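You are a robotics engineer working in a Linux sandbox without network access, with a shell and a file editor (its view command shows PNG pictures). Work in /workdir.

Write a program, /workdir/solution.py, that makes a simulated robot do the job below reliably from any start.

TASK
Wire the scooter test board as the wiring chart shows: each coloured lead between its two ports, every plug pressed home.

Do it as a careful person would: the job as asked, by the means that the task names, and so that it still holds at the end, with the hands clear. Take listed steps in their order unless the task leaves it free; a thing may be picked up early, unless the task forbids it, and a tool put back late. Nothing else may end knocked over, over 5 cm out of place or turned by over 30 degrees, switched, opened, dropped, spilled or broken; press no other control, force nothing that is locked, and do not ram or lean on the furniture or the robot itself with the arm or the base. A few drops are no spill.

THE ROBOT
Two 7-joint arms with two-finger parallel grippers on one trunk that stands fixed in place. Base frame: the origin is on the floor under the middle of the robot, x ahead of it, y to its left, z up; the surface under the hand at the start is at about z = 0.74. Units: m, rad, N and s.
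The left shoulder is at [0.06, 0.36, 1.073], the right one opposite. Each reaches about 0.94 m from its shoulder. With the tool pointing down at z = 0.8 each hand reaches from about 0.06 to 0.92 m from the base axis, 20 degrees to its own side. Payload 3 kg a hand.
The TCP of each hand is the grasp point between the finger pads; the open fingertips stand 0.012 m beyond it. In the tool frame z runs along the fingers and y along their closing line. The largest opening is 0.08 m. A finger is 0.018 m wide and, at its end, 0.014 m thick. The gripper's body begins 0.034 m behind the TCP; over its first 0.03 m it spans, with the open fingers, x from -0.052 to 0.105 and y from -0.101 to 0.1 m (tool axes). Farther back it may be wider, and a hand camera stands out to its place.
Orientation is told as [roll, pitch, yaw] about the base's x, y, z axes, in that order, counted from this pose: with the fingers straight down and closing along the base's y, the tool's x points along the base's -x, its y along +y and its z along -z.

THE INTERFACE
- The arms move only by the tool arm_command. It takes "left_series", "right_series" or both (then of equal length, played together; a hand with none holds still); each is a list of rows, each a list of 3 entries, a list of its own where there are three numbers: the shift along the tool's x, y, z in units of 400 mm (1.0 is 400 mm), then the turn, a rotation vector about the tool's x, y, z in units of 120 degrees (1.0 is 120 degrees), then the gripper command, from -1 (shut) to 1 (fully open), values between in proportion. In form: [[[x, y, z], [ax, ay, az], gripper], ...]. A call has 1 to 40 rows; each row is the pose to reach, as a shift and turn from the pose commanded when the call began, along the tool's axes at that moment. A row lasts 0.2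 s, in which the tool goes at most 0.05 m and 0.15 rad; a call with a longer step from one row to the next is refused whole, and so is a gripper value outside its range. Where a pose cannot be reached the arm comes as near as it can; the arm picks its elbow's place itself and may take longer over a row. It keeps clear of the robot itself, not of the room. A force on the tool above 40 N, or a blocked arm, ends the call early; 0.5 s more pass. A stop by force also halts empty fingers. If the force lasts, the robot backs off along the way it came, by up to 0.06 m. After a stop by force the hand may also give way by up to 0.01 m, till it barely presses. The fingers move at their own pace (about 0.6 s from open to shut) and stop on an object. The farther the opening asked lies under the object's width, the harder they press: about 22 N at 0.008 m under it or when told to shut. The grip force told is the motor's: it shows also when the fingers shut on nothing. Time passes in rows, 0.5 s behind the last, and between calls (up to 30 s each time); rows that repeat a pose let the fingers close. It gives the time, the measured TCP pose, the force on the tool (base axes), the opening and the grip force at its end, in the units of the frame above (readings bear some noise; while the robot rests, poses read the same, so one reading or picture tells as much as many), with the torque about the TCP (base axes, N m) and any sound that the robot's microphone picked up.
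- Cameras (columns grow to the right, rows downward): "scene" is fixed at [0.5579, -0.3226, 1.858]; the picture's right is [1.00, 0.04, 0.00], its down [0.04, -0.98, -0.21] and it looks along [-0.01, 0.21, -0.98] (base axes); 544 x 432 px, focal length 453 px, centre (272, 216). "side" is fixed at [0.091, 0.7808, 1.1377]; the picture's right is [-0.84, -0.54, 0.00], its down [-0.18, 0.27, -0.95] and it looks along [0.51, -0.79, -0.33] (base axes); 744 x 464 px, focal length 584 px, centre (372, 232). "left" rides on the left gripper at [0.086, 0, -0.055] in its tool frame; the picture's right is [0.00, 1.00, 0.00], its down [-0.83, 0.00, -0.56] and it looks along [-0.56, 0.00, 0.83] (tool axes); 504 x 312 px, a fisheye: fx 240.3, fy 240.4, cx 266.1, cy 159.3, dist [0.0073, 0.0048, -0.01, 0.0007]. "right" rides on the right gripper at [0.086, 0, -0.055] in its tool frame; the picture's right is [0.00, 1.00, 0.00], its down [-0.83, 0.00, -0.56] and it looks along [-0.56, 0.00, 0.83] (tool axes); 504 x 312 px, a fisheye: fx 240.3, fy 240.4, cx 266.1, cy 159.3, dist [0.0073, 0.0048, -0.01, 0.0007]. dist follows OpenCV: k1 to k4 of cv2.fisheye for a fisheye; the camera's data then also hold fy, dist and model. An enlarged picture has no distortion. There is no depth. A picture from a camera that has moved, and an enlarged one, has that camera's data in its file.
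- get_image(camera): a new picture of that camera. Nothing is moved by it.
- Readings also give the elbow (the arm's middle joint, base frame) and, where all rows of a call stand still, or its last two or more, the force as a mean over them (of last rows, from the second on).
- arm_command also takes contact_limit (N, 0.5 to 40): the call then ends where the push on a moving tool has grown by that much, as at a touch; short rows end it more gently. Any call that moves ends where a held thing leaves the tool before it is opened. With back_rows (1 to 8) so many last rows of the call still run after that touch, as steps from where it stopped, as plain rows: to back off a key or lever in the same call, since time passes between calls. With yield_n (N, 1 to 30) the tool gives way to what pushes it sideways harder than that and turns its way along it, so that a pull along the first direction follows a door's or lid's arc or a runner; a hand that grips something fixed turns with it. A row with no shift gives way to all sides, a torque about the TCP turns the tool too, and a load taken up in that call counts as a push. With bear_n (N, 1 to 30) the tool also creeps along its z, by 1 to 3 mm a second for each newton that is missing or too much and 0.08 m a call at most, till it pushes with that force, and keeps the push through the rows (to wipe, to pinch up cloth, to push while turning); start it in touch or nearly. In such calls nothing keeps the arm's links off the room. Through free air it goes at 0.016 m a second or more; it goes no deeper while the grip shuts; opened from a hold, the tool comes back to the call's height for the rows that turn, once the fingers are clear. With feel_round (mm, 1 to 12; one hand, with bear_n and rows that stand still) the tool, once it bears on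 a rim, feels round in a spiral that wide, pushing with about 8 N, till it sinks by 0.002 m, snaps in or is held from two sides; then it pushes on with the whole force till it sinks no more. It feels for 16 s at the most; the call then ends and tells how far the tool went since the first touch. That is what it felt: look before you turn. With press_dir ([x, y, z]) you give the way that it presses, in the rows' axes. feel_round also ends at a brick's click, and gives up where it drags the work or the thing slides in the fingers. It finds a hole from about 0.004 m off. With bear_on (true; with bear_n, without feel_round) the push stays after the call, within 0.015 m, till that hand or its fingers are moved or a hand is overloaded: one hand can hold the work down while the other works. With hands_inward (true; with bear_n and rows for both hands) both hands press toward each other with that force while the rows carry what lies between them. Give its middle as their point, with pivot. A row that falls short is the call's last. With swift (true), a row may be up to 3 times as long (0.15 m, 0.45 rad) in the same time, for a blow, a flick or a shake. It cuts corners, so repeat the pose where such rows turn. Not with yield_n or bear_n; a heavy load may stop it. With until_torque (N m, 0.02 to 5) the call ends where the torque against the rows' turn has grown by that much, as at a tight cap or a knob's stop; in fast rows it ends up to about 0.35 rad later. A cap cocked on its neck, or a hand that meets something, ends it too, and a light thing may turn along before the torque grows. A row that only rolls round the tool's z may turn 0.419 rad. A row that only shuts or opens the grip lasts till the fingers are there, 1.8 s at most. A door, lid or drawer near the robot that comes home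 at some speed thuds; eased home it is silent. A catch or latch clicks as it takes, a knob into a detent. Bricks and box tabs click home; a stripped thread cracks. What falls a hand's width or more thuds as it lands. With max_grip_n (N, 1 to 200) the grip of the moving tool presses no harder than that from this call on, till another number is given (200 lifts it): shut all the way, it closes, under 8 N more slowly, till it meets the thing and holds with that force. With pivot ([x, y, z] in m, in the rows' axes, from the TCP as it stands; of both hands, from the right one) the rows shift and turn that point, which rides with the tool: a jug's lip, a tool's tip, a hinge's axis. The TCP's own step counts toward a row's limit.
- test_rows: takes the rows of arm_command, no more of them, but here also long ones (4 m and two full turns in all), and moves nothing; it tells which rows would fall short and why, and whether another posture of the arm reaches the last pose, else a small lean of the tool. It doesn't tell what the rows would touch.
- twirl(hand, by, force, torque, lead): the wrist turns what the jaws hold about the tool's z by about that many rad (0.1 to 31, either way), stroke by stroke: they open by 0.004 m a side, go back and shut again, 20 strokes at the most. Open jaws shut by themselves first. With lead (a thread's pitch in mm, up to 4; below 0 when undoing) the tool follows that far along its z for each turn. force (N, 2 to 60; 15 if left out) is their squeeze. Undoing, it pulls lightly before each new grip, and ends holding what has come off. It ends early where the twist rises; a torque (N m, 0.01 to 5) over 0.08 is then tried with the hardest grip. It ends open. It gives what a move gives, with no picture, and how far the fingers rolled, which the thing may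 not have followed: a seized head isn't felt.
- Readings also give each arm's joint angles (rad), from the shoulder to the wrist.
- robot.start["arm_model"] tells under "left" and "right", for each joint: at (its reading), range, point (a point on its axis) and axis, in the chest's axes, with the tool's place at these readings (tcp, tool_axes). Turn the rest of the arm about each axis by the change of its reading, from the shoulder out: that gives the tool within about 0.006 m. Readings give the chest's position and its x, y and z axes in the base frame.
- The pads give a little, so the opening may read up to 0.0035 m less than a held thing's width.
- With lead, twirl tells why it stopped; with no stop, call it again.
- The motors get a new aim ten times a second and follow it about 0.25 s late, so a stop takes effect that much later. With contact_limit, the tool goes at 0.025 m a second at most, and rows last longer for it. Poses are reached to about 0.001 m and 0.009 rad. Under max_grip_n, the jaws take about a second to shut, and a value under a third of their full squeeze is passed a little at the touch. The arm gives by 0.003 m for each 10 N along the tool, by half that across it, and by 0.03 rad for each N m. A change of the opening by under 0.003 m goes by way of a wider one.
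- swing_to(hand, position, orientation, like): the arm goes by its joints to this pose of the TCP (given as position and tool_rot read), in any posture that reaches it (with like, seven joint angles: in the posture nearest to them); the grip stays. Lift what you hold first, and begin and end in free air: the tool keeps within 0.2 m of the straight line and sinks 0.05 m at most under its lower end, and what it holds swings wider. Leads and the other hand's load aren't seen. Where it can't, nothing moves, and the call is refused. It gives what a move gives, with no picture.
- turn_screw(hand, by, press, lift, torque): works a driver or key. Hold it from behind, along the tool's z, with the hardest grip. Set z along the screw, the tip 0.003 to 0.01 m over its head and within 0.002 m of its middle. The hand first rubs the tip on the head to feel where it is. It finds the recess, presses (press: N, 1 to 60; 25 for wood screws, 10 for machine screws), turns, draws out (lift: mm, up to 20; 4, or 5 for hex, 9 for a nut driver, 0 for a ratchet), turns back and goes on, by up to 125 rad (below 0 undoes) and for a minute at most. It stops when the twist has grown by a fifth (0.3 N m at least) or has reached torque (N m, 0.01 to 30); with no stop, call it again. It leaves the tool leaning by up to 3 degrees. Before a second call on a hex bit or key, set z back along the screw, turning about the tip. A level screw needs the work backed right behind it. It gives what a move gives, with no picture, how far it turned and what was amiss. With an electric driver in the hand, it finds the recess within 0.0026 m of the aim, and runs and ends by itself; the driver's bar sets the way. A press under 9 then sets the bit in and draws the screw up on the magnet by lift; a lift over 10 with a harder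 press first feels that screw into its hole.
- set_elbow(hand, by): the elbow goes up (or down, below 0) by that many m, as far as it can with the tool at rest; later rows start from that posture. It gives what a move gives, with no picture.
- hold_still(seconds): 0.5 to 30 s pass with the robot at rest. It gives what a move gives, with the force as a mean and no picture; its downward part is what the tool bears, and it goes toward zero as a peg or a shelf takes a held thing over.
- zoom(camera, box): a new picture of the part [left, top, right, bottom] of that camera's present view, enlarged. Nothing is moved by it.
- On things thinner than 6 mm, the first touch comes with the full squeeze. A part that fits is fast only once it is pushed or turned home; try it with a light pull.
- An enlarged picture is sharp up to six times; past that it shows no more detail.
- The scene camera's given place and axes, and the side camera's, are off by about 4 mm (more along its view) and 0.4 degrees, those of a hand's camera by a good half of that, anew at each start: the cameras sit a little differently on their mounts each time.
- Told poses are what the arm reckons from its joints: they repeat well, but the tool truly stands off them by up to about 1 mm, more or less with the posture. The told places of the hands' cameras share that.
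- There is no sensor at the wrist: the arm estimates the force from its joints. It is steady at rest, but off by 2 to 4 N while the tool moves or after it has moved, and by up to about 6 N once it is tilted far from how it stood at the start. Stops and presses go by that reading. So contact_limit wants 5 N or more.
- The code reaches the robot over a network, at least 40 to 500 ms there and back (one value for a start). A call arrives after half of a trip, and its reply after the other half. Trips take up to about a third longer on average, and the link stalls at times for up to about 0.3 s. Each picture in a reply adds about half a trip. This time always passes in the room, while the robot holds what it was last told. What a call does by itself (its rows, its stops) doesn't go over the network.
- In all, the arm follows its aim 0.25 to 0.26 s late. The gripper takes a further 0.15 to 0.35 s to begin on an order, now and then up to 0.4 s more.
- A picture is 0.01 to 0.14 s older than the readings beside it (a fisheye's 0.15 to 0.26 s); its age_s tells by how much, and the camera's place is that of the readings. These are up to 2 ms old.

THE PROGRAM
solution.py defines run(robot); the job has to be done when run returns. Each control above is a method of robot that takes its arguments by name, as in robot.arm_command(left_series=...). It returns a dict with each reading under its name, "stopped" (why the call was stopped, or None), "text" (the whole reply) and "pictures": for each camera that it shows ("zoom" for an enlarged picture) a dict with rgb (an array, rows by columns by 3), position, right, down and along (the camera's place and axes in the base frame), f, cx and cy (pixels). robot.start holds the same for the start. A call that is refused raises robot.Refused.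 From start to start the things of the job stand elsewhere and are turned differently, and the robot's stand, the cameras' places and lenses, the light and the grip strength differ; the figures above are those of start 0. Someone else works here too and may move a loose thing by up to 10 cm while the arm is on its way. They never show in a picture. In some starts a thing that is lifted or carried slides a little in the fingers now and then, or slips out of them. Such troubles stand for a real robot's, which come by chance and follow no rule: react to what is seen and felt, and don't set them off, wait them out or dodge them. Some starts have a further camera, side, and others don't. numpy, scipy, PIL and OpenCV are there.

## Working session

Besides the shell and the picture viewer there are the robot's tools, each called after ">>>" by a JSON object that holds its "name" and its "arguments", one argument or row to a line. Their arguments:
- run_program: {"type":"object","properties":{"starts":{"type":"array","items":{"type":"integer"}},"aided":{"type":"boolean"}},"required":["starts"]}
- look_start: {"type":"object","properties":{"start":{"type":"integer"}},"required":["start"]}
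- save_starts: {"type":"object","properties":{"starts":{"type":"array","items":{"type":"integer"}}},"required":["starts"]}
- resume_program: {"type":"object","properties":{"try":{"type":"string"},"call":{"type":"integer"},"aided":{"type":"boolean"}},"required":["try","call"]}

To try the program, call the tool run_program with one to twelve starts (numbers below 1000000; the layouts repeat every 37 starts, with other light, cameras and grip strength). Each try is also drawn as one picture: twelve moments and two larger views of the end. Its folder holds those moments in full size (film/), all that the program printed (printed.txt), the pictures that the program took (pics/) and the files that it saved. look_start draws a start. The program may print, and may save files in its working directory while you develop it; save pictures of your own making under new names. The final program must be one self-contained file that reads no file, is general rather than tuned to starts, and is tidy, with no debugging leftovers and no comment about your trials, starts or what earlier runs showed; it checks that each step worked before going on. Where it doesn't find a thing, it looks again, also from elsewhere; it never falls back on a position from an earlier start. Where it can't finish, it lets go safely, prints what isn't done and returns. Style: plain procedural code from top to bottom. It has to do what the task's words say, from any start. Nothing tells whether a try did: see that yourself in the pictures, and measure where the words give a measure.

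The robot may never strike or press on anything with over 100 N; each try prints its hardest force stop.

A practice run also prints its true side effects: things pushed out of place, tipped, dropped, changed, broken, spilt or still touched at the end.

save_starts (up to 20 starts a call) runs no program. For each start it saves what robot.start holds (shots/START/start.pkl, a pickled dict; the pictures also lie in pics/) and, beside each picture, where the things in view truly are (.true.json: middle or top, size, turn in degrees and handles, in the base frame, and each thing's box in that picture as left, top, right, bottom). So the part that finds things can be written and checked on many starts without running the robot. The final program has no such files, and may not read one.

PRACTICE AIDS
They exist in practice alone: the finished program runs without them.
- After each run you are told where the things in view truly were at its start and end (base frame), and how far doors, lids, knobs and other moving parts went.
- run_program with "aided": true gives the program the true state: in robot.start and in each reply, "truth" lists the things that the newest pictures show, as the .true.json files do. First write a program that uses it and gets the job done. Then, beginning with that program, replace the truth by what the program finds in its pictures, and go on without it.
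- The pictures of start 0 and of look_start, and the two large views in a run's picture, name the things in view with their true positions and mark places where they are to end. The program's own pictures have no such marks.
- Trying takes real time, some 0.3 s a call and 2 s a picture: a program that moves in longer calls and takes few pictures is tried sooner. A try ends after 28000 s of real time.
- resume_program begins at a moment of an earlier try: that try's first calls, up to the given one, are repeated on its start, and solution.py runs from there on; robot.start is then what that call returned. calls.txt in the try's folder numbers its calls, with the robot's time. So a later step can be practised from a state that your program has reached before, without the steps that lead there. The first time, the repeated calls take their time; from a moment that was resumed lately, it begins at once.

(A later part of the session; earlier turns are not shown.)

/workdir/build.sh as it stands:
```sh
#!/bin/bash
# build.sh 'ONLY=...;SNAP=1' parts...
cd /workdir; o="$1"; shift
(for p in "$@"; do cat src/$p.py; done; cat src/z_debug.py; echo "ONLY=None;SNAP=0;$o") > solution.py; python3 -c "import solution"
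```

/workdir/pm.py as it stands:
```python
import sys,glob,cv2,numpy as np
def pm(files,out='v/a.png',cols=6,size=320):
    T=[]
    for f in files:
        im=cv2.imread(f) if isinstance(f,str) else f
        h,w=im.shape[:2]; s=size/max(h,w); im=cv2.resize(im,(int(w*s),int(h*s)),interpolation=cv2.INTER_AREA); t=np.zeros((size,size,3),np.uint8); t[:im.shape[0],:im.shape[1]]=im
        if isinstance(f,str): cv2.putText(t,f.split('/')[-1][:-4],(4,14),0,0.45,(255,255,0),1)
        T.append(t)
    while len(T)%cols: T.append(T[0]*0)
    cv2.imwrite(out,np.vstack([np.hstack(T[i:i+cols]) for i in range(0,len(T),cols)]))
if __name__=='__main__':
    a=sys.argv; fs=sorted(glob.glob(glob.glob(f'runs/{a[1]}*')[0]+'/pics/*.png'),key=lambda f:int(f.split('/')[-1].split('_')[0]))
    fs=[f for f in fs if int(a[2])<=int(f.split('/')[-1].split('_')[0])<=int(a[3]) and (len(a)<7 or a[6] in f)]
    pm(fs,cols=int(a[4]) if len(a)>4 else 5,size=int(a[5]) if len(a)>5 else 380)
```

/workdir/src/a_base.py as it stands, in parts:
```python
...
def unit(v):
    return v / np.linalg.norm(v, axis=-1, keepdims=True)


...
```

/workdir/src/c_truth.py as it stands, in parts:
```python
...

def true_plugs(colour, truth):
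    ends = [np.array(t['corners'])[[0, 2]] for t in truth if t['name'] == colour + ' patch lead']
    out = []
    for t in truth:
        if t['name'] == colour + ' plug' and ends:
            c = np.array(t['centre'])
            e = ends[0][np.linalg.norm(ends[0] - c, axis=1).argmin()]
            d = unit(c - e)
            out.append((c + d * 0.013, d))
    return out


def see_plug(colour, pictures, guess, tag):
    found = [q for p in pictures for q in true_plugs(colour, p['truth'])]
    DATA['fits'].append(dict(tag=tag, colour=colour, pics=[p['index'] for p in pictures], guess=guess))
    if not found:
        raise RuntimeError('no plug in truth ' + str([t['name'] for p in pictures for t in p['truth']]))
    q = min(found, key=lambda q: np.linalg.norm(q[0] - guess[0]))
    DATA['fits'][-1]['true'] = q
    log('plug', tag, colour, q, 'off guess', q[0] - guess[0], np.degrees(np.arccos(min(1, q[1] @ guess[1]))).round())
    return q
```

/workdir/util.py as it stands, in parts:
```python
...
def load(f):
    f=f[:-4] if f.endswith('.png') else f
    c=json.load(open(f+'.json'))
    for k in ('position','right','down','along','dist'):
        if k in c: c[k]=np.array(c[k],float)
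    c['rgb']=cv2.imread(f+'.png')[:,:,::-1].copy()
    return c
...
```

View /workdir/v/a.png

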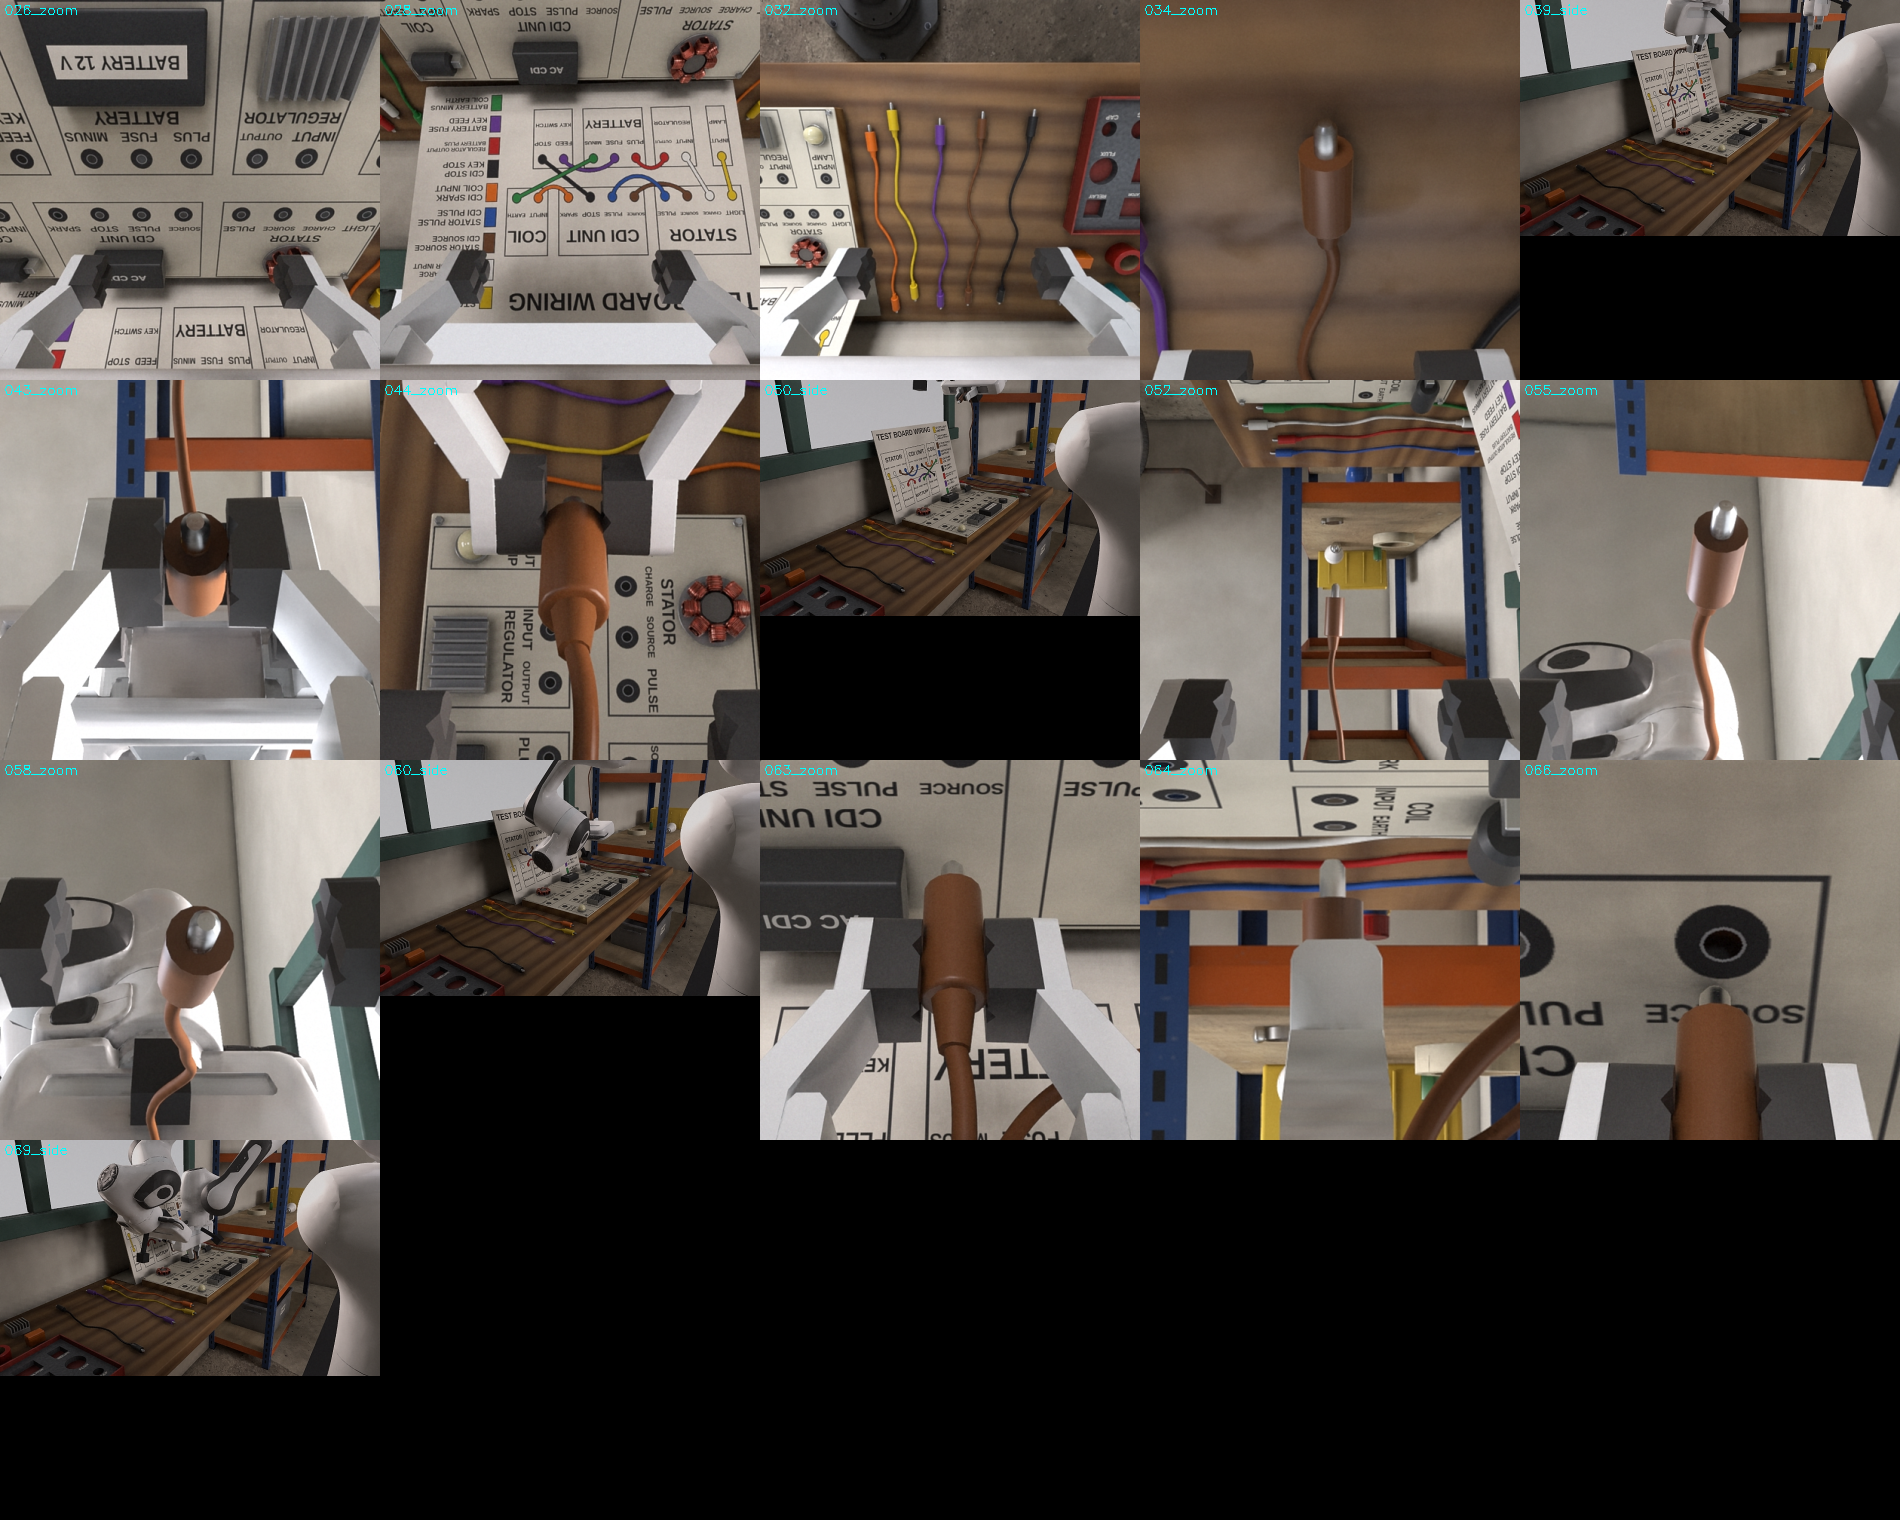

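```bash
cd /workdir && python3 - <<'E'
import pickle,numpy as np
np.set_printoptions(precision=3,suppress=True)
D=pickle.load(open('runs/009_start0/data.pkl','rb'))
for f in D['fits']:
    print(f['tag'],f['guess'])
    for t in D['pics'][f['pics'][-1]]['truth']:
        if 'brown' in t['name']: print('    ',t)
print(D['calls'][-3]['text'])
print(D['calls'][-2]['text'])
E
```

```text
table (array([0.476, 0.279, 0.744]), array([-1., -0., -0.]))
     {'name': 'brown patch lead', 'centre': [0.629, 0.314, 0.743], 'corners': [[0.503, 0.319, 0.746], [0.503, 0.319, 0.746], [0.754, 0.309, 0.746], [0.754, 0.309, 0.746]], 'top_z': 0.746}
     {'name': 'brown plug', 'centre': [0.481, 0.32, 0.746], 'size': [0.013, 0.013, 0.045], 'yaw': -92.0, 'tilt': 90, 'foot_top_z': [0.74, 0.753]}
     {'name': 'brown plug', 'centre': [0.776, 0.308, 0.746], 'size': [0.013, 0.013, 0.045], 'yaw': -92.0, 'tilt': 90, 'foot_top_z': [0.74, 0.753]}
table2 (array([0.468, 0.321, 0.746]), array([-0.999,  0.045,  0.   ]))
     {'name': 'brown patch lead', 'centre': [0.629, 0.314, 0.743], 'corners': [[0.503, 0.319, 0.746], [0.503, 0.319, 0.746], [0.754, 0.309, 0.746], [0.754, 0.309, 0.746]], 'top_z': 0.746}
     {'name': 'brown plug', 'centre': [0.481, 0.32, 0.746], 'size': [0.013, 0.013, 0.045], 'yaw': -92.0, 'tilt': 90, 'foot_top_z': [0.74, 0.753]}
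     {'name': 'brown plug', 'centre': [0.776, 0.308, 0.746], 'size': [0.013, 0.013, 0.045], 'yaw': -92.0, 'tilt': 90, 'foot_top_z': [0.74, 0.753]}
cross (array([ 0.566, -0.006,  1.118]), array([ 0.003,  0.827, -0.562]))
     {'name': 'brown patch lead', 'centre': [0.568, -0.079, 1.043], 'corners': [[0.566, -0.034, 1.139], [0.567, -0.088, 0.927], [0.576, -0.089, 1.018], [0.566, -0.034, 1.139]], 'top_z': 1.145}
     {'name': 'brown plug', 'centre': [0.566, -0.016, 1.127], 'size': [0.013, 0.013, 0.045], 'yaw': -176.0, 'tilt': 56, 'foot_top_z': [1.109, 1.145]}
     {'name': 'brown plug', 'centre': [0.57, -0.088, 0.897], 'size': [0.013, 0.013, 0.045], 'yaw': 168.0, 'tilt': 4, 'foot_top_z': [0.874, 0.92]}
hang (array([ 0.565, -0.07 ,  0.974]), array([-0., -0., -1.]))
     {'name': 'brown patch lead', 'centre': [0.566, -0.073, 1.154], 'corners': [[0.566, -0.029, 1.25], [0.564, -0.084, 1.033], [0.574, -0.083, 1.128], [0.566, -0.029, 1.25]], 'top_z': 1.257}
     {'name': 'brown plug', 'centre': [0.566, -0.011, 1.238], 'size': [0.013, 0.013, 0.045], 'yaw': -176.0, 'tilt': 56, 'foot_top_z': [1.22, 1.257]}
     {'name': 'brown plug', 'centre': [0.566, -0.085, 1.007], 'size': [0.013, 0.013, 0.045], 'yaw': 168.0, 'tilt': 2, 'foot_top_z': [0.985, 1.03]}
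hang2 (array([ 0.565, -0.085,  0.994]), array([-0.066, -0.016, -0.998]))
     {'name': 'brown patch lead', 'centre': [0.566, -0.073, 1.154], 'corners': [[0.566, -0.029, 1.251], [0.564, -0.084, 1.033], [0.574, -0.083, 1.128], [0.566, -0.029, 1.251]], 'top_z': 1.257}
     {'name': 'brown plug', 'centre': [0.566, -0.012, 1.238], 'size': [0.013, 0.013, 0.045], 'yaw': -176.0, 'tilt': 56, 'foot_top_z': [1.22, 1.257]}
     {'name': 'brown plug', 'centre': [0.566, -0.084, 1.007], 'size': [0.013, 0.013, 0.045], 'yaw': 168.0, 'tilt': 3, 'foot_top_z': [0.985, 1.03]}
hang3 (array([ 0.565, -0.085,  0.994]), array([-0.066, -0.016, -0.998]))
     {'name': 'brown patch lead', 'centre': [0.566, -0.073, 1.154], 'corners': [[0.566, -0.029, 1.25], [0.564, -0.083, 1.033], [0.574, -0.083, 1.128], [0.566, -0.029, 1.25]], 'top_z': 1.257}
     {'name': 'brown plug', 'centre': [0.566, -0.012, 1.238], 'size': [0.013, 0.013, 0.045], 'yaw': -176.0, 'tilt': 56, 'foot_top_z': [1.22, 1.257]}
     {'name': 'brown plug', 'centre': [0.566, -0.084, 1.007], 'size': [0.013, 0.013, 0.045], 'yaw': 168.0, 'tilt': 3, 'foot_top_z': [0.985, 1.03]}
along (array([ 0.602, -0.054,  0.83 ]), array([-0.006, -0.005, -1.   ]))
     {'name': 'brown patch lead', 'centre': [0.625, 0.002, 0.876], 'corners': [[0.603, 0.077, 0.919], [0.602, -0.054, 0.864], [0.646, -0.046, 0.868], [0.603, 0.077, 0.919]], 'top_z': 0.925}
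     {'name': 'brown plug', 'centre': [0.602, -0.055, 0.842], 'size': [0.013, 0.013, 0.045], 'yaw': -84.0, 'tilt': 1, 'foot_top_z': [0.82, 0.865]}
     {'name': 'brown plug', 'centre': [0.603, 0.095, 0.908], 'size': [0.013, 0.013, 0.045], 'yaw': 174.0, 'tilt': 58, 'foot_top_z': [0.889, 0.926]}
time: 73.2
left_position: [0.6031, 0.1074, 0.9034]
left_tool_rot: [-0.003, -0.838, -1.571]
left_force: [0.2, -0.5, -1.7]
left_ft_torque: [-0.19, -0.04, 0.22]
left_width: 0.0119
left_grip_force: 22.1
left_joint angles: [0.997, 0.52, -0.796, 2.087, 1.484, 1.145, -2.306]
left_elbow: [0.222, 0.218, 1.319]
right_position: [0.6134, -0.0522, 0.7979]
right_tool_rot: [-0.003, -0.002, 0.004]
right_force: [-1.4, -0.4, -0.7]
right_ft_torque: [0.12, -0.17, 0.06]
right_width: 0.0122
right_grip_force: 21.6
right_joint angles: [0.686, 0.667, -0.183, 1.873, 0.188, 0.62, 0.384]
right_elbow: [0.27, -0.2071, 1.2711]
right joints allow a turn about the tool's z of: [2.094, -4.712]
chest position: [-0.0001, -0.0, 1.073]
chest axes: [[1.0, 0.0, 0.0001], [0.0, 1.0, 0.0], [-0.0001, 0.0, 1.0]]
time: 75.4
left_position: [0.603, 0.1073, 0.9034]
left_tool_rot: [-0.003, -0.838, -1.571]
left_force: [0.0, -0.1, -0.9]
left_ft_torque: [-0.16, -0.03, 0.13]
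left_width: 0.0119
left_grip_force: 21.8
left_joint angles: [0.997, 0.52, -0.796, 2.087, 1.484, 1.145, -2.306]
left_elbow: [0.222, 0.218, 1.319]
right_position: [0.6184, -0.0523, 0.7941]
right_tool_rot: [0.01, -0.012, -0.009]
right_force: [-0.3, -1.4, -0.3]
right_ft_torque: [0.22, -0.05, 0.01]
right_width: 0.0122
right_grip_force: 22.3
right_joint angles: [0.674, 0.681, -0.175, 1.866, 0.201, 0.599, 0.382]
right_elbow: [0.2741, -0.2081, 1.268]
right joints allow a turn about the tool's z of: [2.094, -4.712]
chest position: [-0.0001, -0.0001, 1.073]
chest axes: [[1.0, 0.0, 0.0001], [0.0, 1.0, 0.0001], [-0.0001, -0.0001, 1.0]]
stopped in row 8 (right hand): the force on the tool changed by as much as was asked; the commanded pose now lies on the row's line, as far along as the tool got
```

```bash
cd /workdir && python3 - <<'E'
s=open('src/c_truth.py').read()
s=s.replace("def true_plugs(colour, truth):","def true_plugs(colour, truth, guess):").replace("[[0, 2]]","").replace("true_plugs(colour, p['truth'])","true_plugs(colour, p['truth'], guess)")
s=s.replace("""            e = ends[0][np.linalg.norm(ends[0] - c, axis=1).argmin()]
            d = unit(c - e)
""","""            e = ends[0][np.abs(np.linalg.norm(ends[0] - c, axis=1) - 0.0215).argmin()]
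            d = unit(c - e)
            if abs(np.linalg.norm(c - e) - 0.0215) > 0.002 or abs(np.degrees(np.arccos(abs(d[2]))) - t['tilt']) > 6:
                d = guess[1]
""")
open('src/c_truth.py','w').write(s)
E
./build.sh "SNAP=1" a_base b_board c_truth d_flow
```

```text
(no output)
```

>>> {"name": "run_program", "arguments": {
  "starts": [0,1,2],
  "aided": true
}}

```text
start 0: the program crashed; ended at 100 s after 76 calls; force stops 0; side effects: tb brown lead b is still touched; picture: runs/010_start0/film.png
truly, at the start (base frame, m): orange patch lead middle [0.646, 0.169, 0.743]; orange plug middle [0.499, 0.165, 0.746], turned -88.0 degrees; orange plug middle [0.793, 0.173, 0.746], turned -88.0 degrees; yellow patch lead middle [0.618, 0.204, 0.743]; yellow plug middle [0.471, 0.198, 0.746], turned -88.0 degrees; yellow plug middle [0.765, 0.21, 0.746], turned -88.0 degrees; purple patch lead middle [0.637, 0.26, 0.743]; purple plug middle [0.49, 0.262, 0.746], turned -91.0 degrees; purple plug middle [0.784, 0.257, 0.746], turned -91.0 degrees; brown patch lead middle [0.629, 0.314, 0.743]; brown plug middle [0.481, 0.32, 0.746], turned -92.0 degrees; brown plug middle [0.776, 0.308, 0.746], turned -92.0 degrees; black patch lead middle [0.625, 0.378, 0.743]; black plug middle [0.479, 0.388, 0.746], turned -94.0 degrees; black plug middle [0.772, 0.368, 0.746], turned -94.0 degrees; green patch lead middle [0.638, -0.321, 0.743]
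truly, at the end (base frame, m): orange patch lead middle [0.646, 0.169, 0.743]; orange plug middle [0.499, 0.165, 0.746], turned -88.0 degrees; orange plug middle [0.793, 0.173, 0.746], turned -88.0 degrees; yellow patch lead middle [0.618, 0.204, 0.743]; yellow plug middle [0.471, 0.198, 0.746], turned -88.0 degrees; yellow plug middle [0.765, 0.21, 0.746], turned -88.0 degrees; purple patch lead middle [0.636, 0.255, 0.743]; purple plug middle [0.49, 0.261, 0.747], turned -96.0 degrees; purple plug middle [0.783, 0.257, 0.747], turned -89.0 degrees; brown patch lead middle [0.643, -0.016, 0.83]; brown plug middle [0.602, -0.052, 0.778], turned -93.0 degrees; brown plug middle [0.602, 0.035, 0.806], turned -96.0 degrees; black patch lead middle [0.625, 0.378, 0.743]; black plug middle [0.479, 0.388, 0.746], turned -94.0 degrees; black plug middle [0.772, 0.368, 0.746], turned -94.0 degrees; green patch lead middle [0.638, -0.321, 0.743]
ght (array([ 0.0004, -0.    ,  0.0246]), array([0.0054, 0.    , 1.    ]))
[41 58s] step brown {'left': None, 'right': 'along'} [2, 4]
[43 60s] plug hang brown (array([ 0.564, -0.085,  0.996]), array([-0., -0., -1.])) off guess [-0.0012 -0.015   0.0194] 0.0
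[45 62s] plug hang2 brown (array([ 0.564, -0.085,  0.996]), array([-0., -0., -1.])) off guess [0. 0. 0.] 0.0
[47 64s] plug hang3 brown (array([ 0.564, -0.085,  0.995]), array([-0., -0., -1.])) off guess [ 0.     0.    -0.001] 0.0
[48 66s] in hand left (array([ 0.0004, -0.    ,  0.0033]), array([ 0.9707,  0.    , -0.2404]))
[49 66s] step brown {'left': 'cross', 'right': 'along'} [2, 4]
[52 70s] plug along brown (array([ 0.6  , -0.054,  0.832]), array([ 0.,  0., -1.])) off guess [-0.0003 -0.0008 -0.001 ] 0.0
[52 70s] in hand right (array([ 0.0007, -0.    ,  0.0256]), array([-0.002,  0.   ,  1.   ]))
[56 75s]     None ['heard: snap'] ('right', [0.6033, -0.0514, 0.7908], [-0.3, -2.5, 6.5], 0.0119, [0.67, 0.66, -0.155, 1.909, 0.183, 0.581, 0.393])
[56 75s] insert 4 [ 0.0004  0.0006 -0.0014] [-0.3, -2.5, 6.5] True
[59 78s] step brown {'left': 'cross', 'right': None} [2]
[63 84s] plug cross brown (array([0.6036, 0.1058, 0.9038]), array([ 0.0462,  0.8312, -0.5541])) off guess [ 0.0008 -0.0002  0.0001] 2.0
[63 84s] in hand left (array([0.0002, 0.    , 0.0034]), array([ 0.9687,  0.    , -0.2482]))
[65 87s] in hand right (array([ 0.0006, -0.    ,  0.0256]), array([ 0.0056, -0.    ,  1.    ]))
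[68 90s] step brown {'left': None, 'right': 'along'} [2]
[71 94s] plug along brown (array([0.601, 0.036, 0.831]), array([ 0.,  0., -1.])) off guess [-0.0007 -0.0004 -0.0003] 0.0
[71 94s] in hand right (array([ 0.0012, -0.    ,  0.0258]), array([-0.002, -0.   ,  1.   ]))
[74 98s] insert 2 [ 0.0008  0.0005 -0.0011] [-2.8, -1.0, 8.9] False
[76 100s] real time 154.241765499115
Traceback (most recent call last):
  File "solution.py", line 534, in run
    next_step(colour, wiring[colour])
    ~~~~~~~~~^^^^^^^^^^^^^^^^^^^^^^^^
  File "solution.py", line 503, in next_step
    insert(colour, along, max(free, key=lambda p: PORTS[p, 1] * SIDE[along]))
    ~~~~~~^^^^^^^^^^^^^^^^^^^^^^^^^^^^^^^^^^^^^^^^^^^^^^^^^^^^^^^^^^^^^^^^^^^
  File "solution.py", line 484, in insert
    raise RuntimeError('no snap')
RuntimeError: no snap

start 1: the program crashed; ended at 24 s after 14 calls; force stops 0; side effects: none; picture: runs/010_start1/film.png
truly, at the start (base frame, m): orange patch lead middle [0.601, 0.162, 0.743]; orange plug middle [0.454, 0.157, 0.746], turned -88.0 degrees; orange plug middle [0.748, 0.167, 0.746], turned -88.0 degrees; yellow patch lead middle [0.629, 0.234, 0.743]; yellow plug middle [0.482, 0.236, 0.746], turned -91.0 degrees; yellow plug middle [0.776, 0.231, 0.746], turned -91.0 degrees; purple patch lead middle [0.635, 0.277, 0.743]; purple plug middle [0.487, 0.275, 0.746], turned -89.0 degrees; purple plug middle [0.782, 0.279, 0.746], turned -89.0 degrees; brown patch lead middle [0.632, 0.329, 0.743]; brown plug middle [0.485, 0.325, 0.746], turned -88.0 degrees; brown plug middle [0.779, 0.333, 0.746], turned -88.0 degrees; black patch lead middle [0.619, 0.379, 0.743]; black plug middle [0.472, 0.392, 0.746], turned -95.0 degrees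; black plug middle [0.765, 0.365, 0.746], turned -95.0 degrees; green patch lead middle [0.65, -0.316, 0.743]
truly, at the end (base frame, m): orange patch lead middle [0.601, 0.162, 0.743]; orange plug middle [0.454, 0.157, 0.746], turned -88.0 degrees; orange plug middle [0.748, 0.167, 0.746], turned -88.0 degrees; yellow patch lead middle [0.629, 0.234, 0.743]; yellow plug middle [0.482, 0.236, 0.746], turned -91.0 degrees; yellow plug middle [0.776, 0.231, 0.746], turned -91.0 degrees; purple patch lead middle [0.635, 0.277, 0.743]; purple plug middle [0.487, 0.275, 0.746], turned -89.0 degrees; purple plug middle [0.782, 0.279, 0.746], turned -89.0 degrees; brown patch lead middle [0.632, 0.329, 0.743]; brown plug middle [0.485, 0.325, 0.746], turned -88.0 degrees; brown plug middle [0.779, 0.333, 0.746], turned -88.0 degrees; black patch lead middle [0.619, 0.379, 0.743]; black plug middle [0.472, 0.392, 0.746], turned -95.0 degrees; black plug middle [0.765, 0.365, 0.746], turned -95.0 degrees; green patch lead middle [0.65, -0.316, 0.743]
[14 23s] real time 24.588322162628174
Traceback (most recent call last):
  File "solution.py", line 530, in run
    calibrate()
    ~~~~~~~~~^^
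  File "solution.py", line 283, in calibrate
    views.append((picture, find_sockets(picture)))
                           ~~~~~~~~~~~~^^^^^^^^^
  File "solution.py", line 265, in find_sockets
    round_ = abs(cv2.contourArea(outline) / (np.pi * a * b / 4) - 1) < 0.03 and len(outline) < 3.1 * b
                 ~~~~~~~~~~~~~~~~~~~~~~~~~^~~~~~~~~~~~~~~~~~~~~
ZeroDivisionError: float division by zero

start 2: the program crashed; ended at 20 s after 11 calls; force stops 0; side effects: none; picture: runs/010_start2/film.png
truly, at the start (base frame, m): orange patch lead middle [0.612, 0.231, 0.743]; orange plug middle [0.465, 0.222, 0.746], turned -87.0 degrees; orange plug middle [0.759, 0.239, 0.746], turned -87.0 degrees; yellow patch lead middle [0.591, 0.276, 0.743]; yellow plug middle [0.443, 0.272, 0.746], turned -88.0 degrees; yellow plug middle [0.738, 0.279, 0.746], turned -88.0 degrees; purple patch lead middle [0.565, 0.332, 0.743]; purple plug middle [0.418, 0.338, 0.746], turned -92.0 degrees; purple plug middle [0.712, 0.325, 0.746], turned -92.0 degrees; brown patch lead middle [0.6, 0.373, 0.743]; brown plug middle [0.453, 0.374, 0.746], turned -90.0 degrees; brown plug middle [0.747, 0.373, 0.746], turned -90.0 degrees; black patch lead middle [0.536, 0.411, 0.743]; black plug middle [0.389, 0.414, 0.746], turned -91.0 degrees; black plug middle [0.683, 0.408, 0.746], turned -91.0 degrees; green patch lead middle [0.55, -0.268, 0.743]
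truly, at the end (base frame, m): orange patch lead middle [0.612, 0.231, 0.743]; orange plug middle [0.465, 0.222, 0.746], turned -87.0 degrees; orange plug middle [0.759, 0.239, 0.746], turned -87.0 degrees; yellow patch lead middle [0.591, 0.276, 0.743]; yellow plug middle [0.443, 0.272, 0.746], turned -88.0 degrees; yellow plug middle [0.738, 0.279, 0.746], turned -88.0 degrees; purple patch lead middle [0.565, 0.332, 0.743]; purple plug middle [0.418, 0.338, 0.746], turned -92.0 degrees; purple plug middle [0.712, 0.325, 0.746], turned -92.0 degrees; brown patch lead middle [0.6, 0.373, 0.743]; brown plug middle [0.453, 0.374, 0.746], turned -90.0 degrees; brown plug middle [0.747, 0.373, 0.746], turned -90.0 degrees; black patch lead middle [0.536, 0.411, 0.743]; black plug middle [0.389, 0.414, 0.746], turned -91.0 degrees; black plug middle [0.683, 0.408, 0.746], turned -91.0 degrees; green patch lead middle [0.55, -0.268, 0.743]
[11 19s] real time 19.765976190567017
Traceback (most recent call last):
  File "solution.py", line 530, in run
    calibrate()
    ~~~~~~~~~^^
  File "solution.py", line 283, in calibrate
    views.append((picture, find_sockets(picture)))
                           ~~~~~~~~~~~~^^^^^^^^^
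  File "solution.py", line 265, in find_sockets
    round_ = abs(cv2.contourArea(outline) / (np.pi * a * b / 4) - 1) < 0.03 and len(outline) < 3.1 * b
                 ~~~~~~~~~~~~~~~~~~~~~~~~~^~~~~~~~~~~~~~~~~~~~~
ZeroDivisionError: float division by zero
```

```bash
cd /workdir && ls -l --time-style=full-iso runs/010*/{printed.txt,film.png,solution.py}; grep -E "^0\.0|snap|pop" runs/008_start0/printed.txt | cut -c1-220; python3 pm.py 010_start0 58 99
```

```text
-rw-r--r-- 1 agent agent 1333955 1970-01-01 00:00:00.000000000 +0000 runs/010_start0/film.png
-rw-r--r-- 1 agent agent    3448 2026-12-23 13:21:48.779745240 +0000 runs/010_start0/printed.txt
-rw-r--r-- 1 agent agent   25593 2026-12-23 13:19:13.404950246 +0000 runs/010_start0/solution.py
-rw-r--r-- 1 agent agent 1117794 1970-01-01 00:00:00.000000000 +0000 runs/010_start1/film.png
-rw-r--r-- 1 agent agent     763 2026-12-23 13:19:40.463740550 +0000 runs/010_start1/printed.txt
-rw-r--r-- 1 agent agent   25593 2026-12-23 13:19:14.859739614 +0000 runs/010_start1/solution.py
-rw-r--r-- 1 agent agent 1118778 1970-01-01 00:00:00.000000000 +0000 runs/010_start2/film.png
-rw-r--r-- 1 agent agent     763 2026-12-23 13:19:34.895740346 +0000 runs/010_start2/printed.txt
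-rw-r--r-- 1 agent agent   25593 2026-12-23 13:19:14.147634732 +0000 runs/010_start2/solution.py
0.034 t 32.7 right p [0.5479, 0.1027, 0.7976] rot [0.005, 0.004, 0.0] F [-1.1, -1.4, -0.3] w 0.0122 g 21.9 stop None []
0.032 t 34.0 right p [0.5482, 0.1025, 0.7959] rot [0.005, 0.004, 0.0] F [-0.4, -1.7, 0.4] w 0.0122 g 22.0 stop None []
0.030 t 35.4 right p [0.5483, 0.1026, 0.7952] rot [0.005, 0.004, 0.0] F [-0.4, -1.6, 3.7] w 0.0119 g 22.0 stop None []
0.028 t 36.8 right p [0.5484, 0.1026, 0.7939] rot [0.005, 0.004, 0.0] F [-1.1, -1.4, 4.8] w 0.0119 g 22.0 stop None []
0.026 t 38.1 right p [0.5487, 0.1026, 0.793] rot [0.005, 0.004, 0.0] F [-1.6, -2.9, 7.8] w 0.0119 g 21.9 stop None []
0.024 t 39.5 right p [0.5484, 0.1027, 0.7925] rot [0.005, 0.002, 0.0] F [-0.8, -2.7, 9.2] w 0.0119 g 22.3 stop None []
0.022 t 40.9 right p [0.5488, 0.1027, 0.7876] rot [0.0, -0.002, -0.002] F [-0.5, -1.3, 11.2] w 0.0119 g 22.4 stop None ['heard: snap']
0.020 t 42.3 right p [0.5489, 0.1028, 0.7876] rot [0.0, 0.0, -0.002] F [-1.8, -2.0, 14.5] w 0.0122 g 22.1 stop None []
0.024 t 43.8 right p [0.5489, 0.1028, 0.7876] rot [0.0, 0.0, -0.002] F [-0.3, -0.1, 9.2] w 0.0119 g 22.6 stop None []
0.026 t 45.1 right p [0.5489, 0.1027, 0.7876] rot [0.0, 0.0, -0.002] F [1.6, 1.2, 4.7] w 0.0119 g 21.4 stop None []
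0.028 t 46.5 right p [0.5489, 0.1027, 0.7876] rot [0.002, -0.002, -0.002] F [3.0, 3.4, 0.7] w 0.0119 g 21.8 stop None []
0.030 t 47.9 right p [0.5468, 0.102, 0.7887] rot [0.0, 0.0, -0.001] F [5.9, 4.9, -9.0] w 0.0122 g 22.1 stop None []
0.032 t 49.2 right p [0.5474, 0.1016, 0.8009] rot [-0.003, 0.002, 0.007] F [-1.6, -0.7, -1.0] w 0.0122 g 22.1 stop None ['heard: pop']
0.034 t 50.6 right p [0.5476, 0.1015, 0.7975] rot [-0.004, 0.002, -0.002] F [-1.1, -0.4, -0.2] w 0.0122 g 22.7 stop None []
 t 55.1 right p [0.5509, 0.1033, 0.7868] rot [0.002, -0.005, -0.002] F [-0.2, -3.0, 7.5] w 0.0122 g 22.2 stop None ['heard: snap']
```

View /workdir/v/a.png

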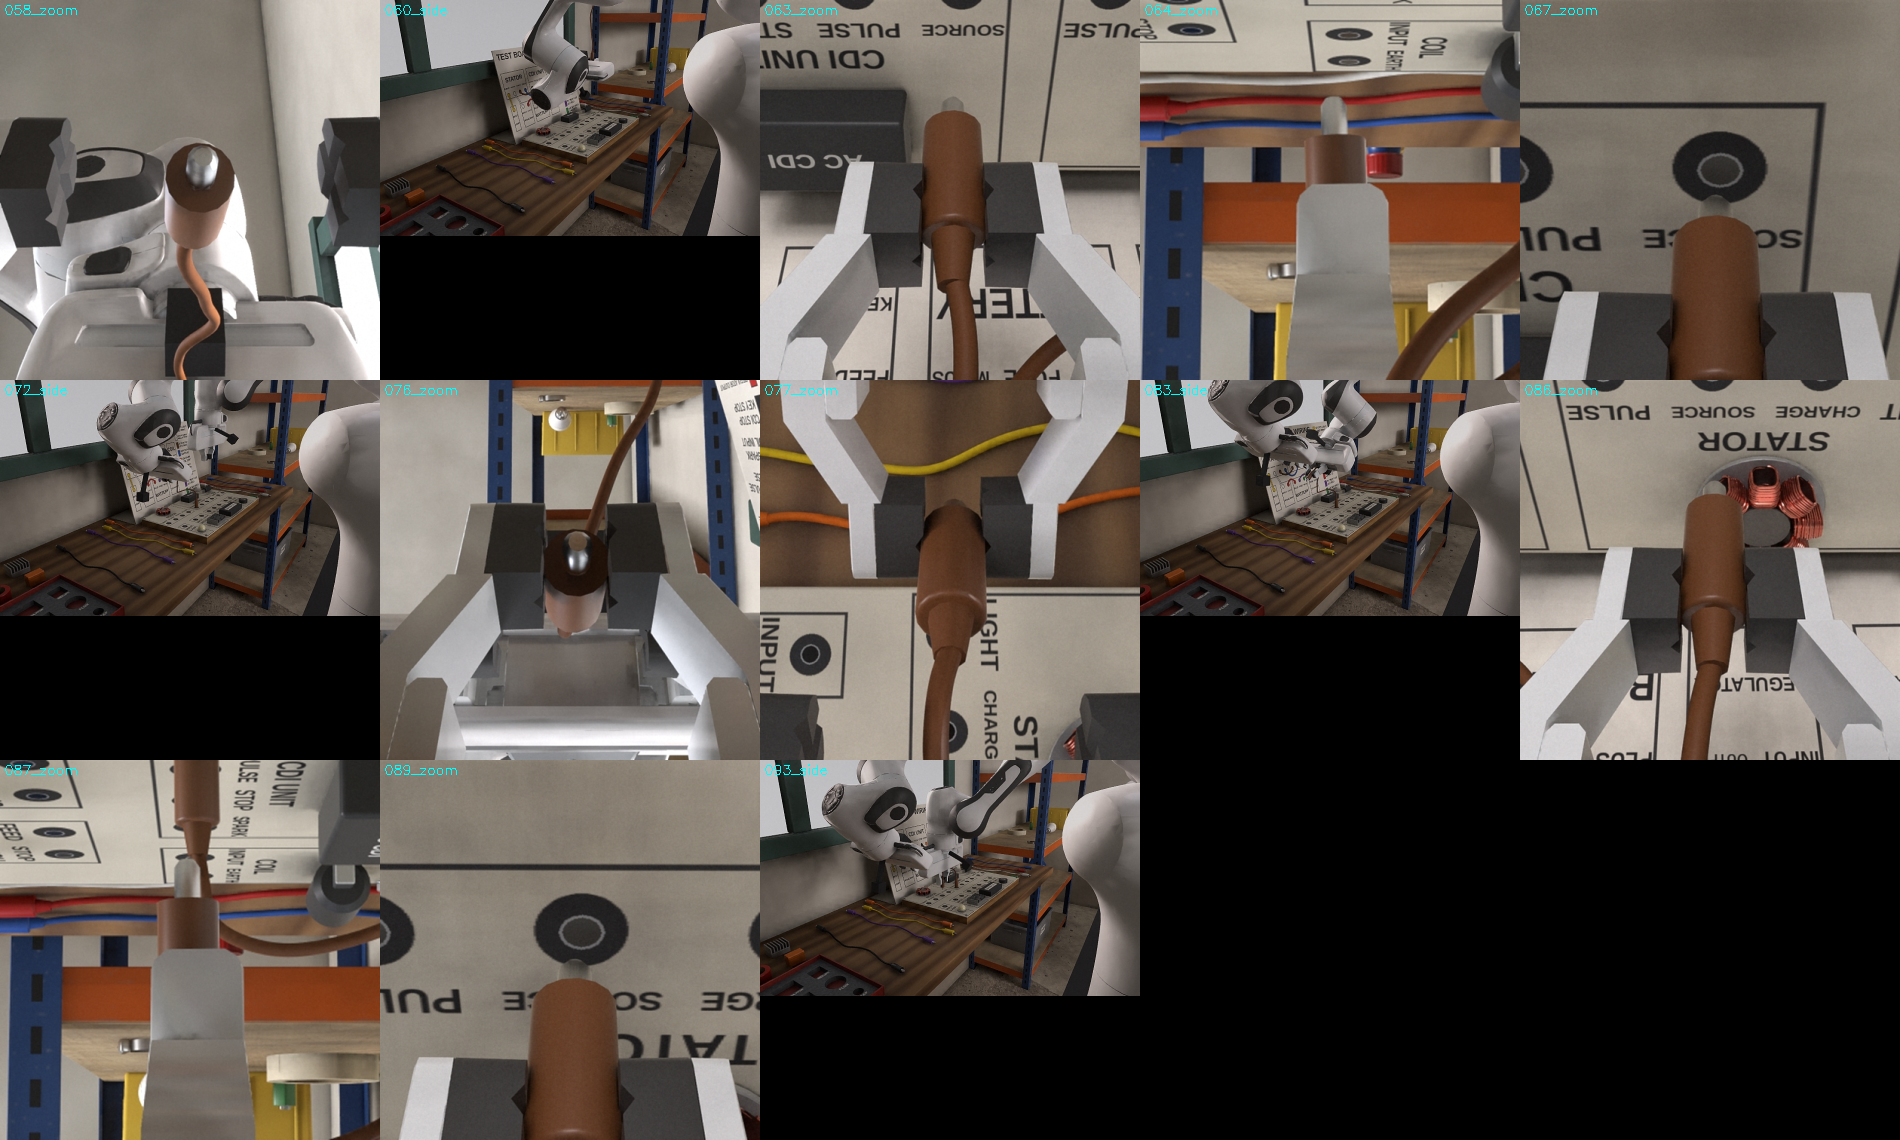

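```bash
cd /workdir; python3 - <<'E'
import pickle,numpy as np
D=pickle.load(open('runs/010_start0/data.pkl','rb'))
for c in D['calls'][-24:]:
    print(c['time'],c['right_position'],c['right_force'],c['right_width'],c['stopped'],[l for l in c['text'].split('\n') if 'heard' in l], [k for k in c if 'hear' in k or 'sound' in k])
for t in D['pics'][-1]['truth']:
    if 'brown' in t['name']: print(t)
E
```

```text
54.0 [0.5649, -0.0266, 1.1365] [0.6, -1.0, -0.3] 0.04 None [] []
55.4 [0.5651, -0.0266, 1.1365] [-0.9, -1.7, 0.0] 0.0119 None [] []
56.8 [0.5649, -0.0265, 1.1365] [-1.9, -0.7, -0.7] 0.0119 None [] []
58.1 [0.5648, -0.0264, 1.1364] [0.2, -1.7, -0.3] 0.0119 None [] []
60.0 [0.5653, -0.0212, 1.2464] [-1.7, -1.9, -0.8] 0.0119 None [] []
62.5 [0.5652, -0.0212, 1.2461] [-2.1, -1.5, -0.6] 0.0119 None [] []
64.0 [0.5652, -0.0212, 1.246] [-1.2, -0.4, -0.7] 0.0119 None [] []
65.5 [0.5652, -0.0211, 1.2461] [-1.5, -0.3, -0.2] 0.0119 None [] []
70.0 [0.6007, -0.0531, 0.8576] [-0.1, -0.2, -0.2] 0.0119 None [] []
71.5 [0.6034, -0.0527, 0.8078] [0.0, -0.2, 0.6] 0.0119 None [] []
72.3 [0.6032, -0.0516, 0.8072] [0.7, -0.1, 1.1] 0.0119 None [] []
74.7 [0.6033, -0.0514, 0.7908] [-0.3, -2.5, 6.5] 0.0119 None ['heard: snap'] ['heard']
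76.5 [0.6032, -0.0514, 0.7908] [-1.3, -1.6, -0.5] 0.022 None [] []
78.3 [0.5915, -0.1021, 0.9382] [-0.5, -1.1, -0.7] 0.022 None [] []
82.4 [0.6031, -0.0617, 1.0466] [-0.6, -1.3, -1.4] 0.04 None [] []
84.1 [0.6019, 0.0563, 0.9373] [-1.2, -1.2, -1.0] 0.04 None [] []
85.7 [0.6029, 0.0843, 0.9175] [-2.1, -2.4, 0.0] 0.04 None [] []
87.1 [0.6027, 0.0843, 0.9176] [-4.9, -1.8, -0.4] 0.0122 None [] []
88.5 [0.6031, 0.0843, 0.9175] [-0.8, -1.3, 0.1] 0.0122 None [] []
89.9 [0.6031, 0.0845, 0.9174] [-0.8, -0.8, -0.1] 0.0122 None [] []
94.5 [0.6023, 0.0364, 0.8568] [-0.6, -0.6, 0.3] 0.0122 None [] []
96.1 [0.6034, 0.0357, 0.8081] [-0.5, 0.1, -0.6] 0.0122 None [] []
98.4 [0.6044, 0.0365, 0.7913] [-2.8, -1.0, 8.9] 0.0122 None [] []
99.8 [0.6032, 0.0356, 0.8187] [-0.1, -1.3, -0.9] 0.0122 None [] []
{'name': 'brown patch lead', 'centre': [0.643, -0.016, 0.825], 'corners': [[0.602, 0.035, 0.817], [0.603, -0.052, 0.799], [0.665, -0.058, 0.817], [0.671, 0.015, 0.831]], 'top_z': 0.838}
{'name': 'brown plug', 'centre': [0.602, -0.052, 0.778], 'size': [0.013, 0.013, 0.045], 'yaw': -93.0, 'tilt': 1, 'foot_top_z': [0.756, 0.801]}
{'name': 'brown plug', 'centre': [0.602, 0.035, 0.795], 'size': [0.013, 0.013, 0.045], 'yaw': -96.0, 'tilt': 1, 'foot_top_z': [0.773, 0.818]}
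```

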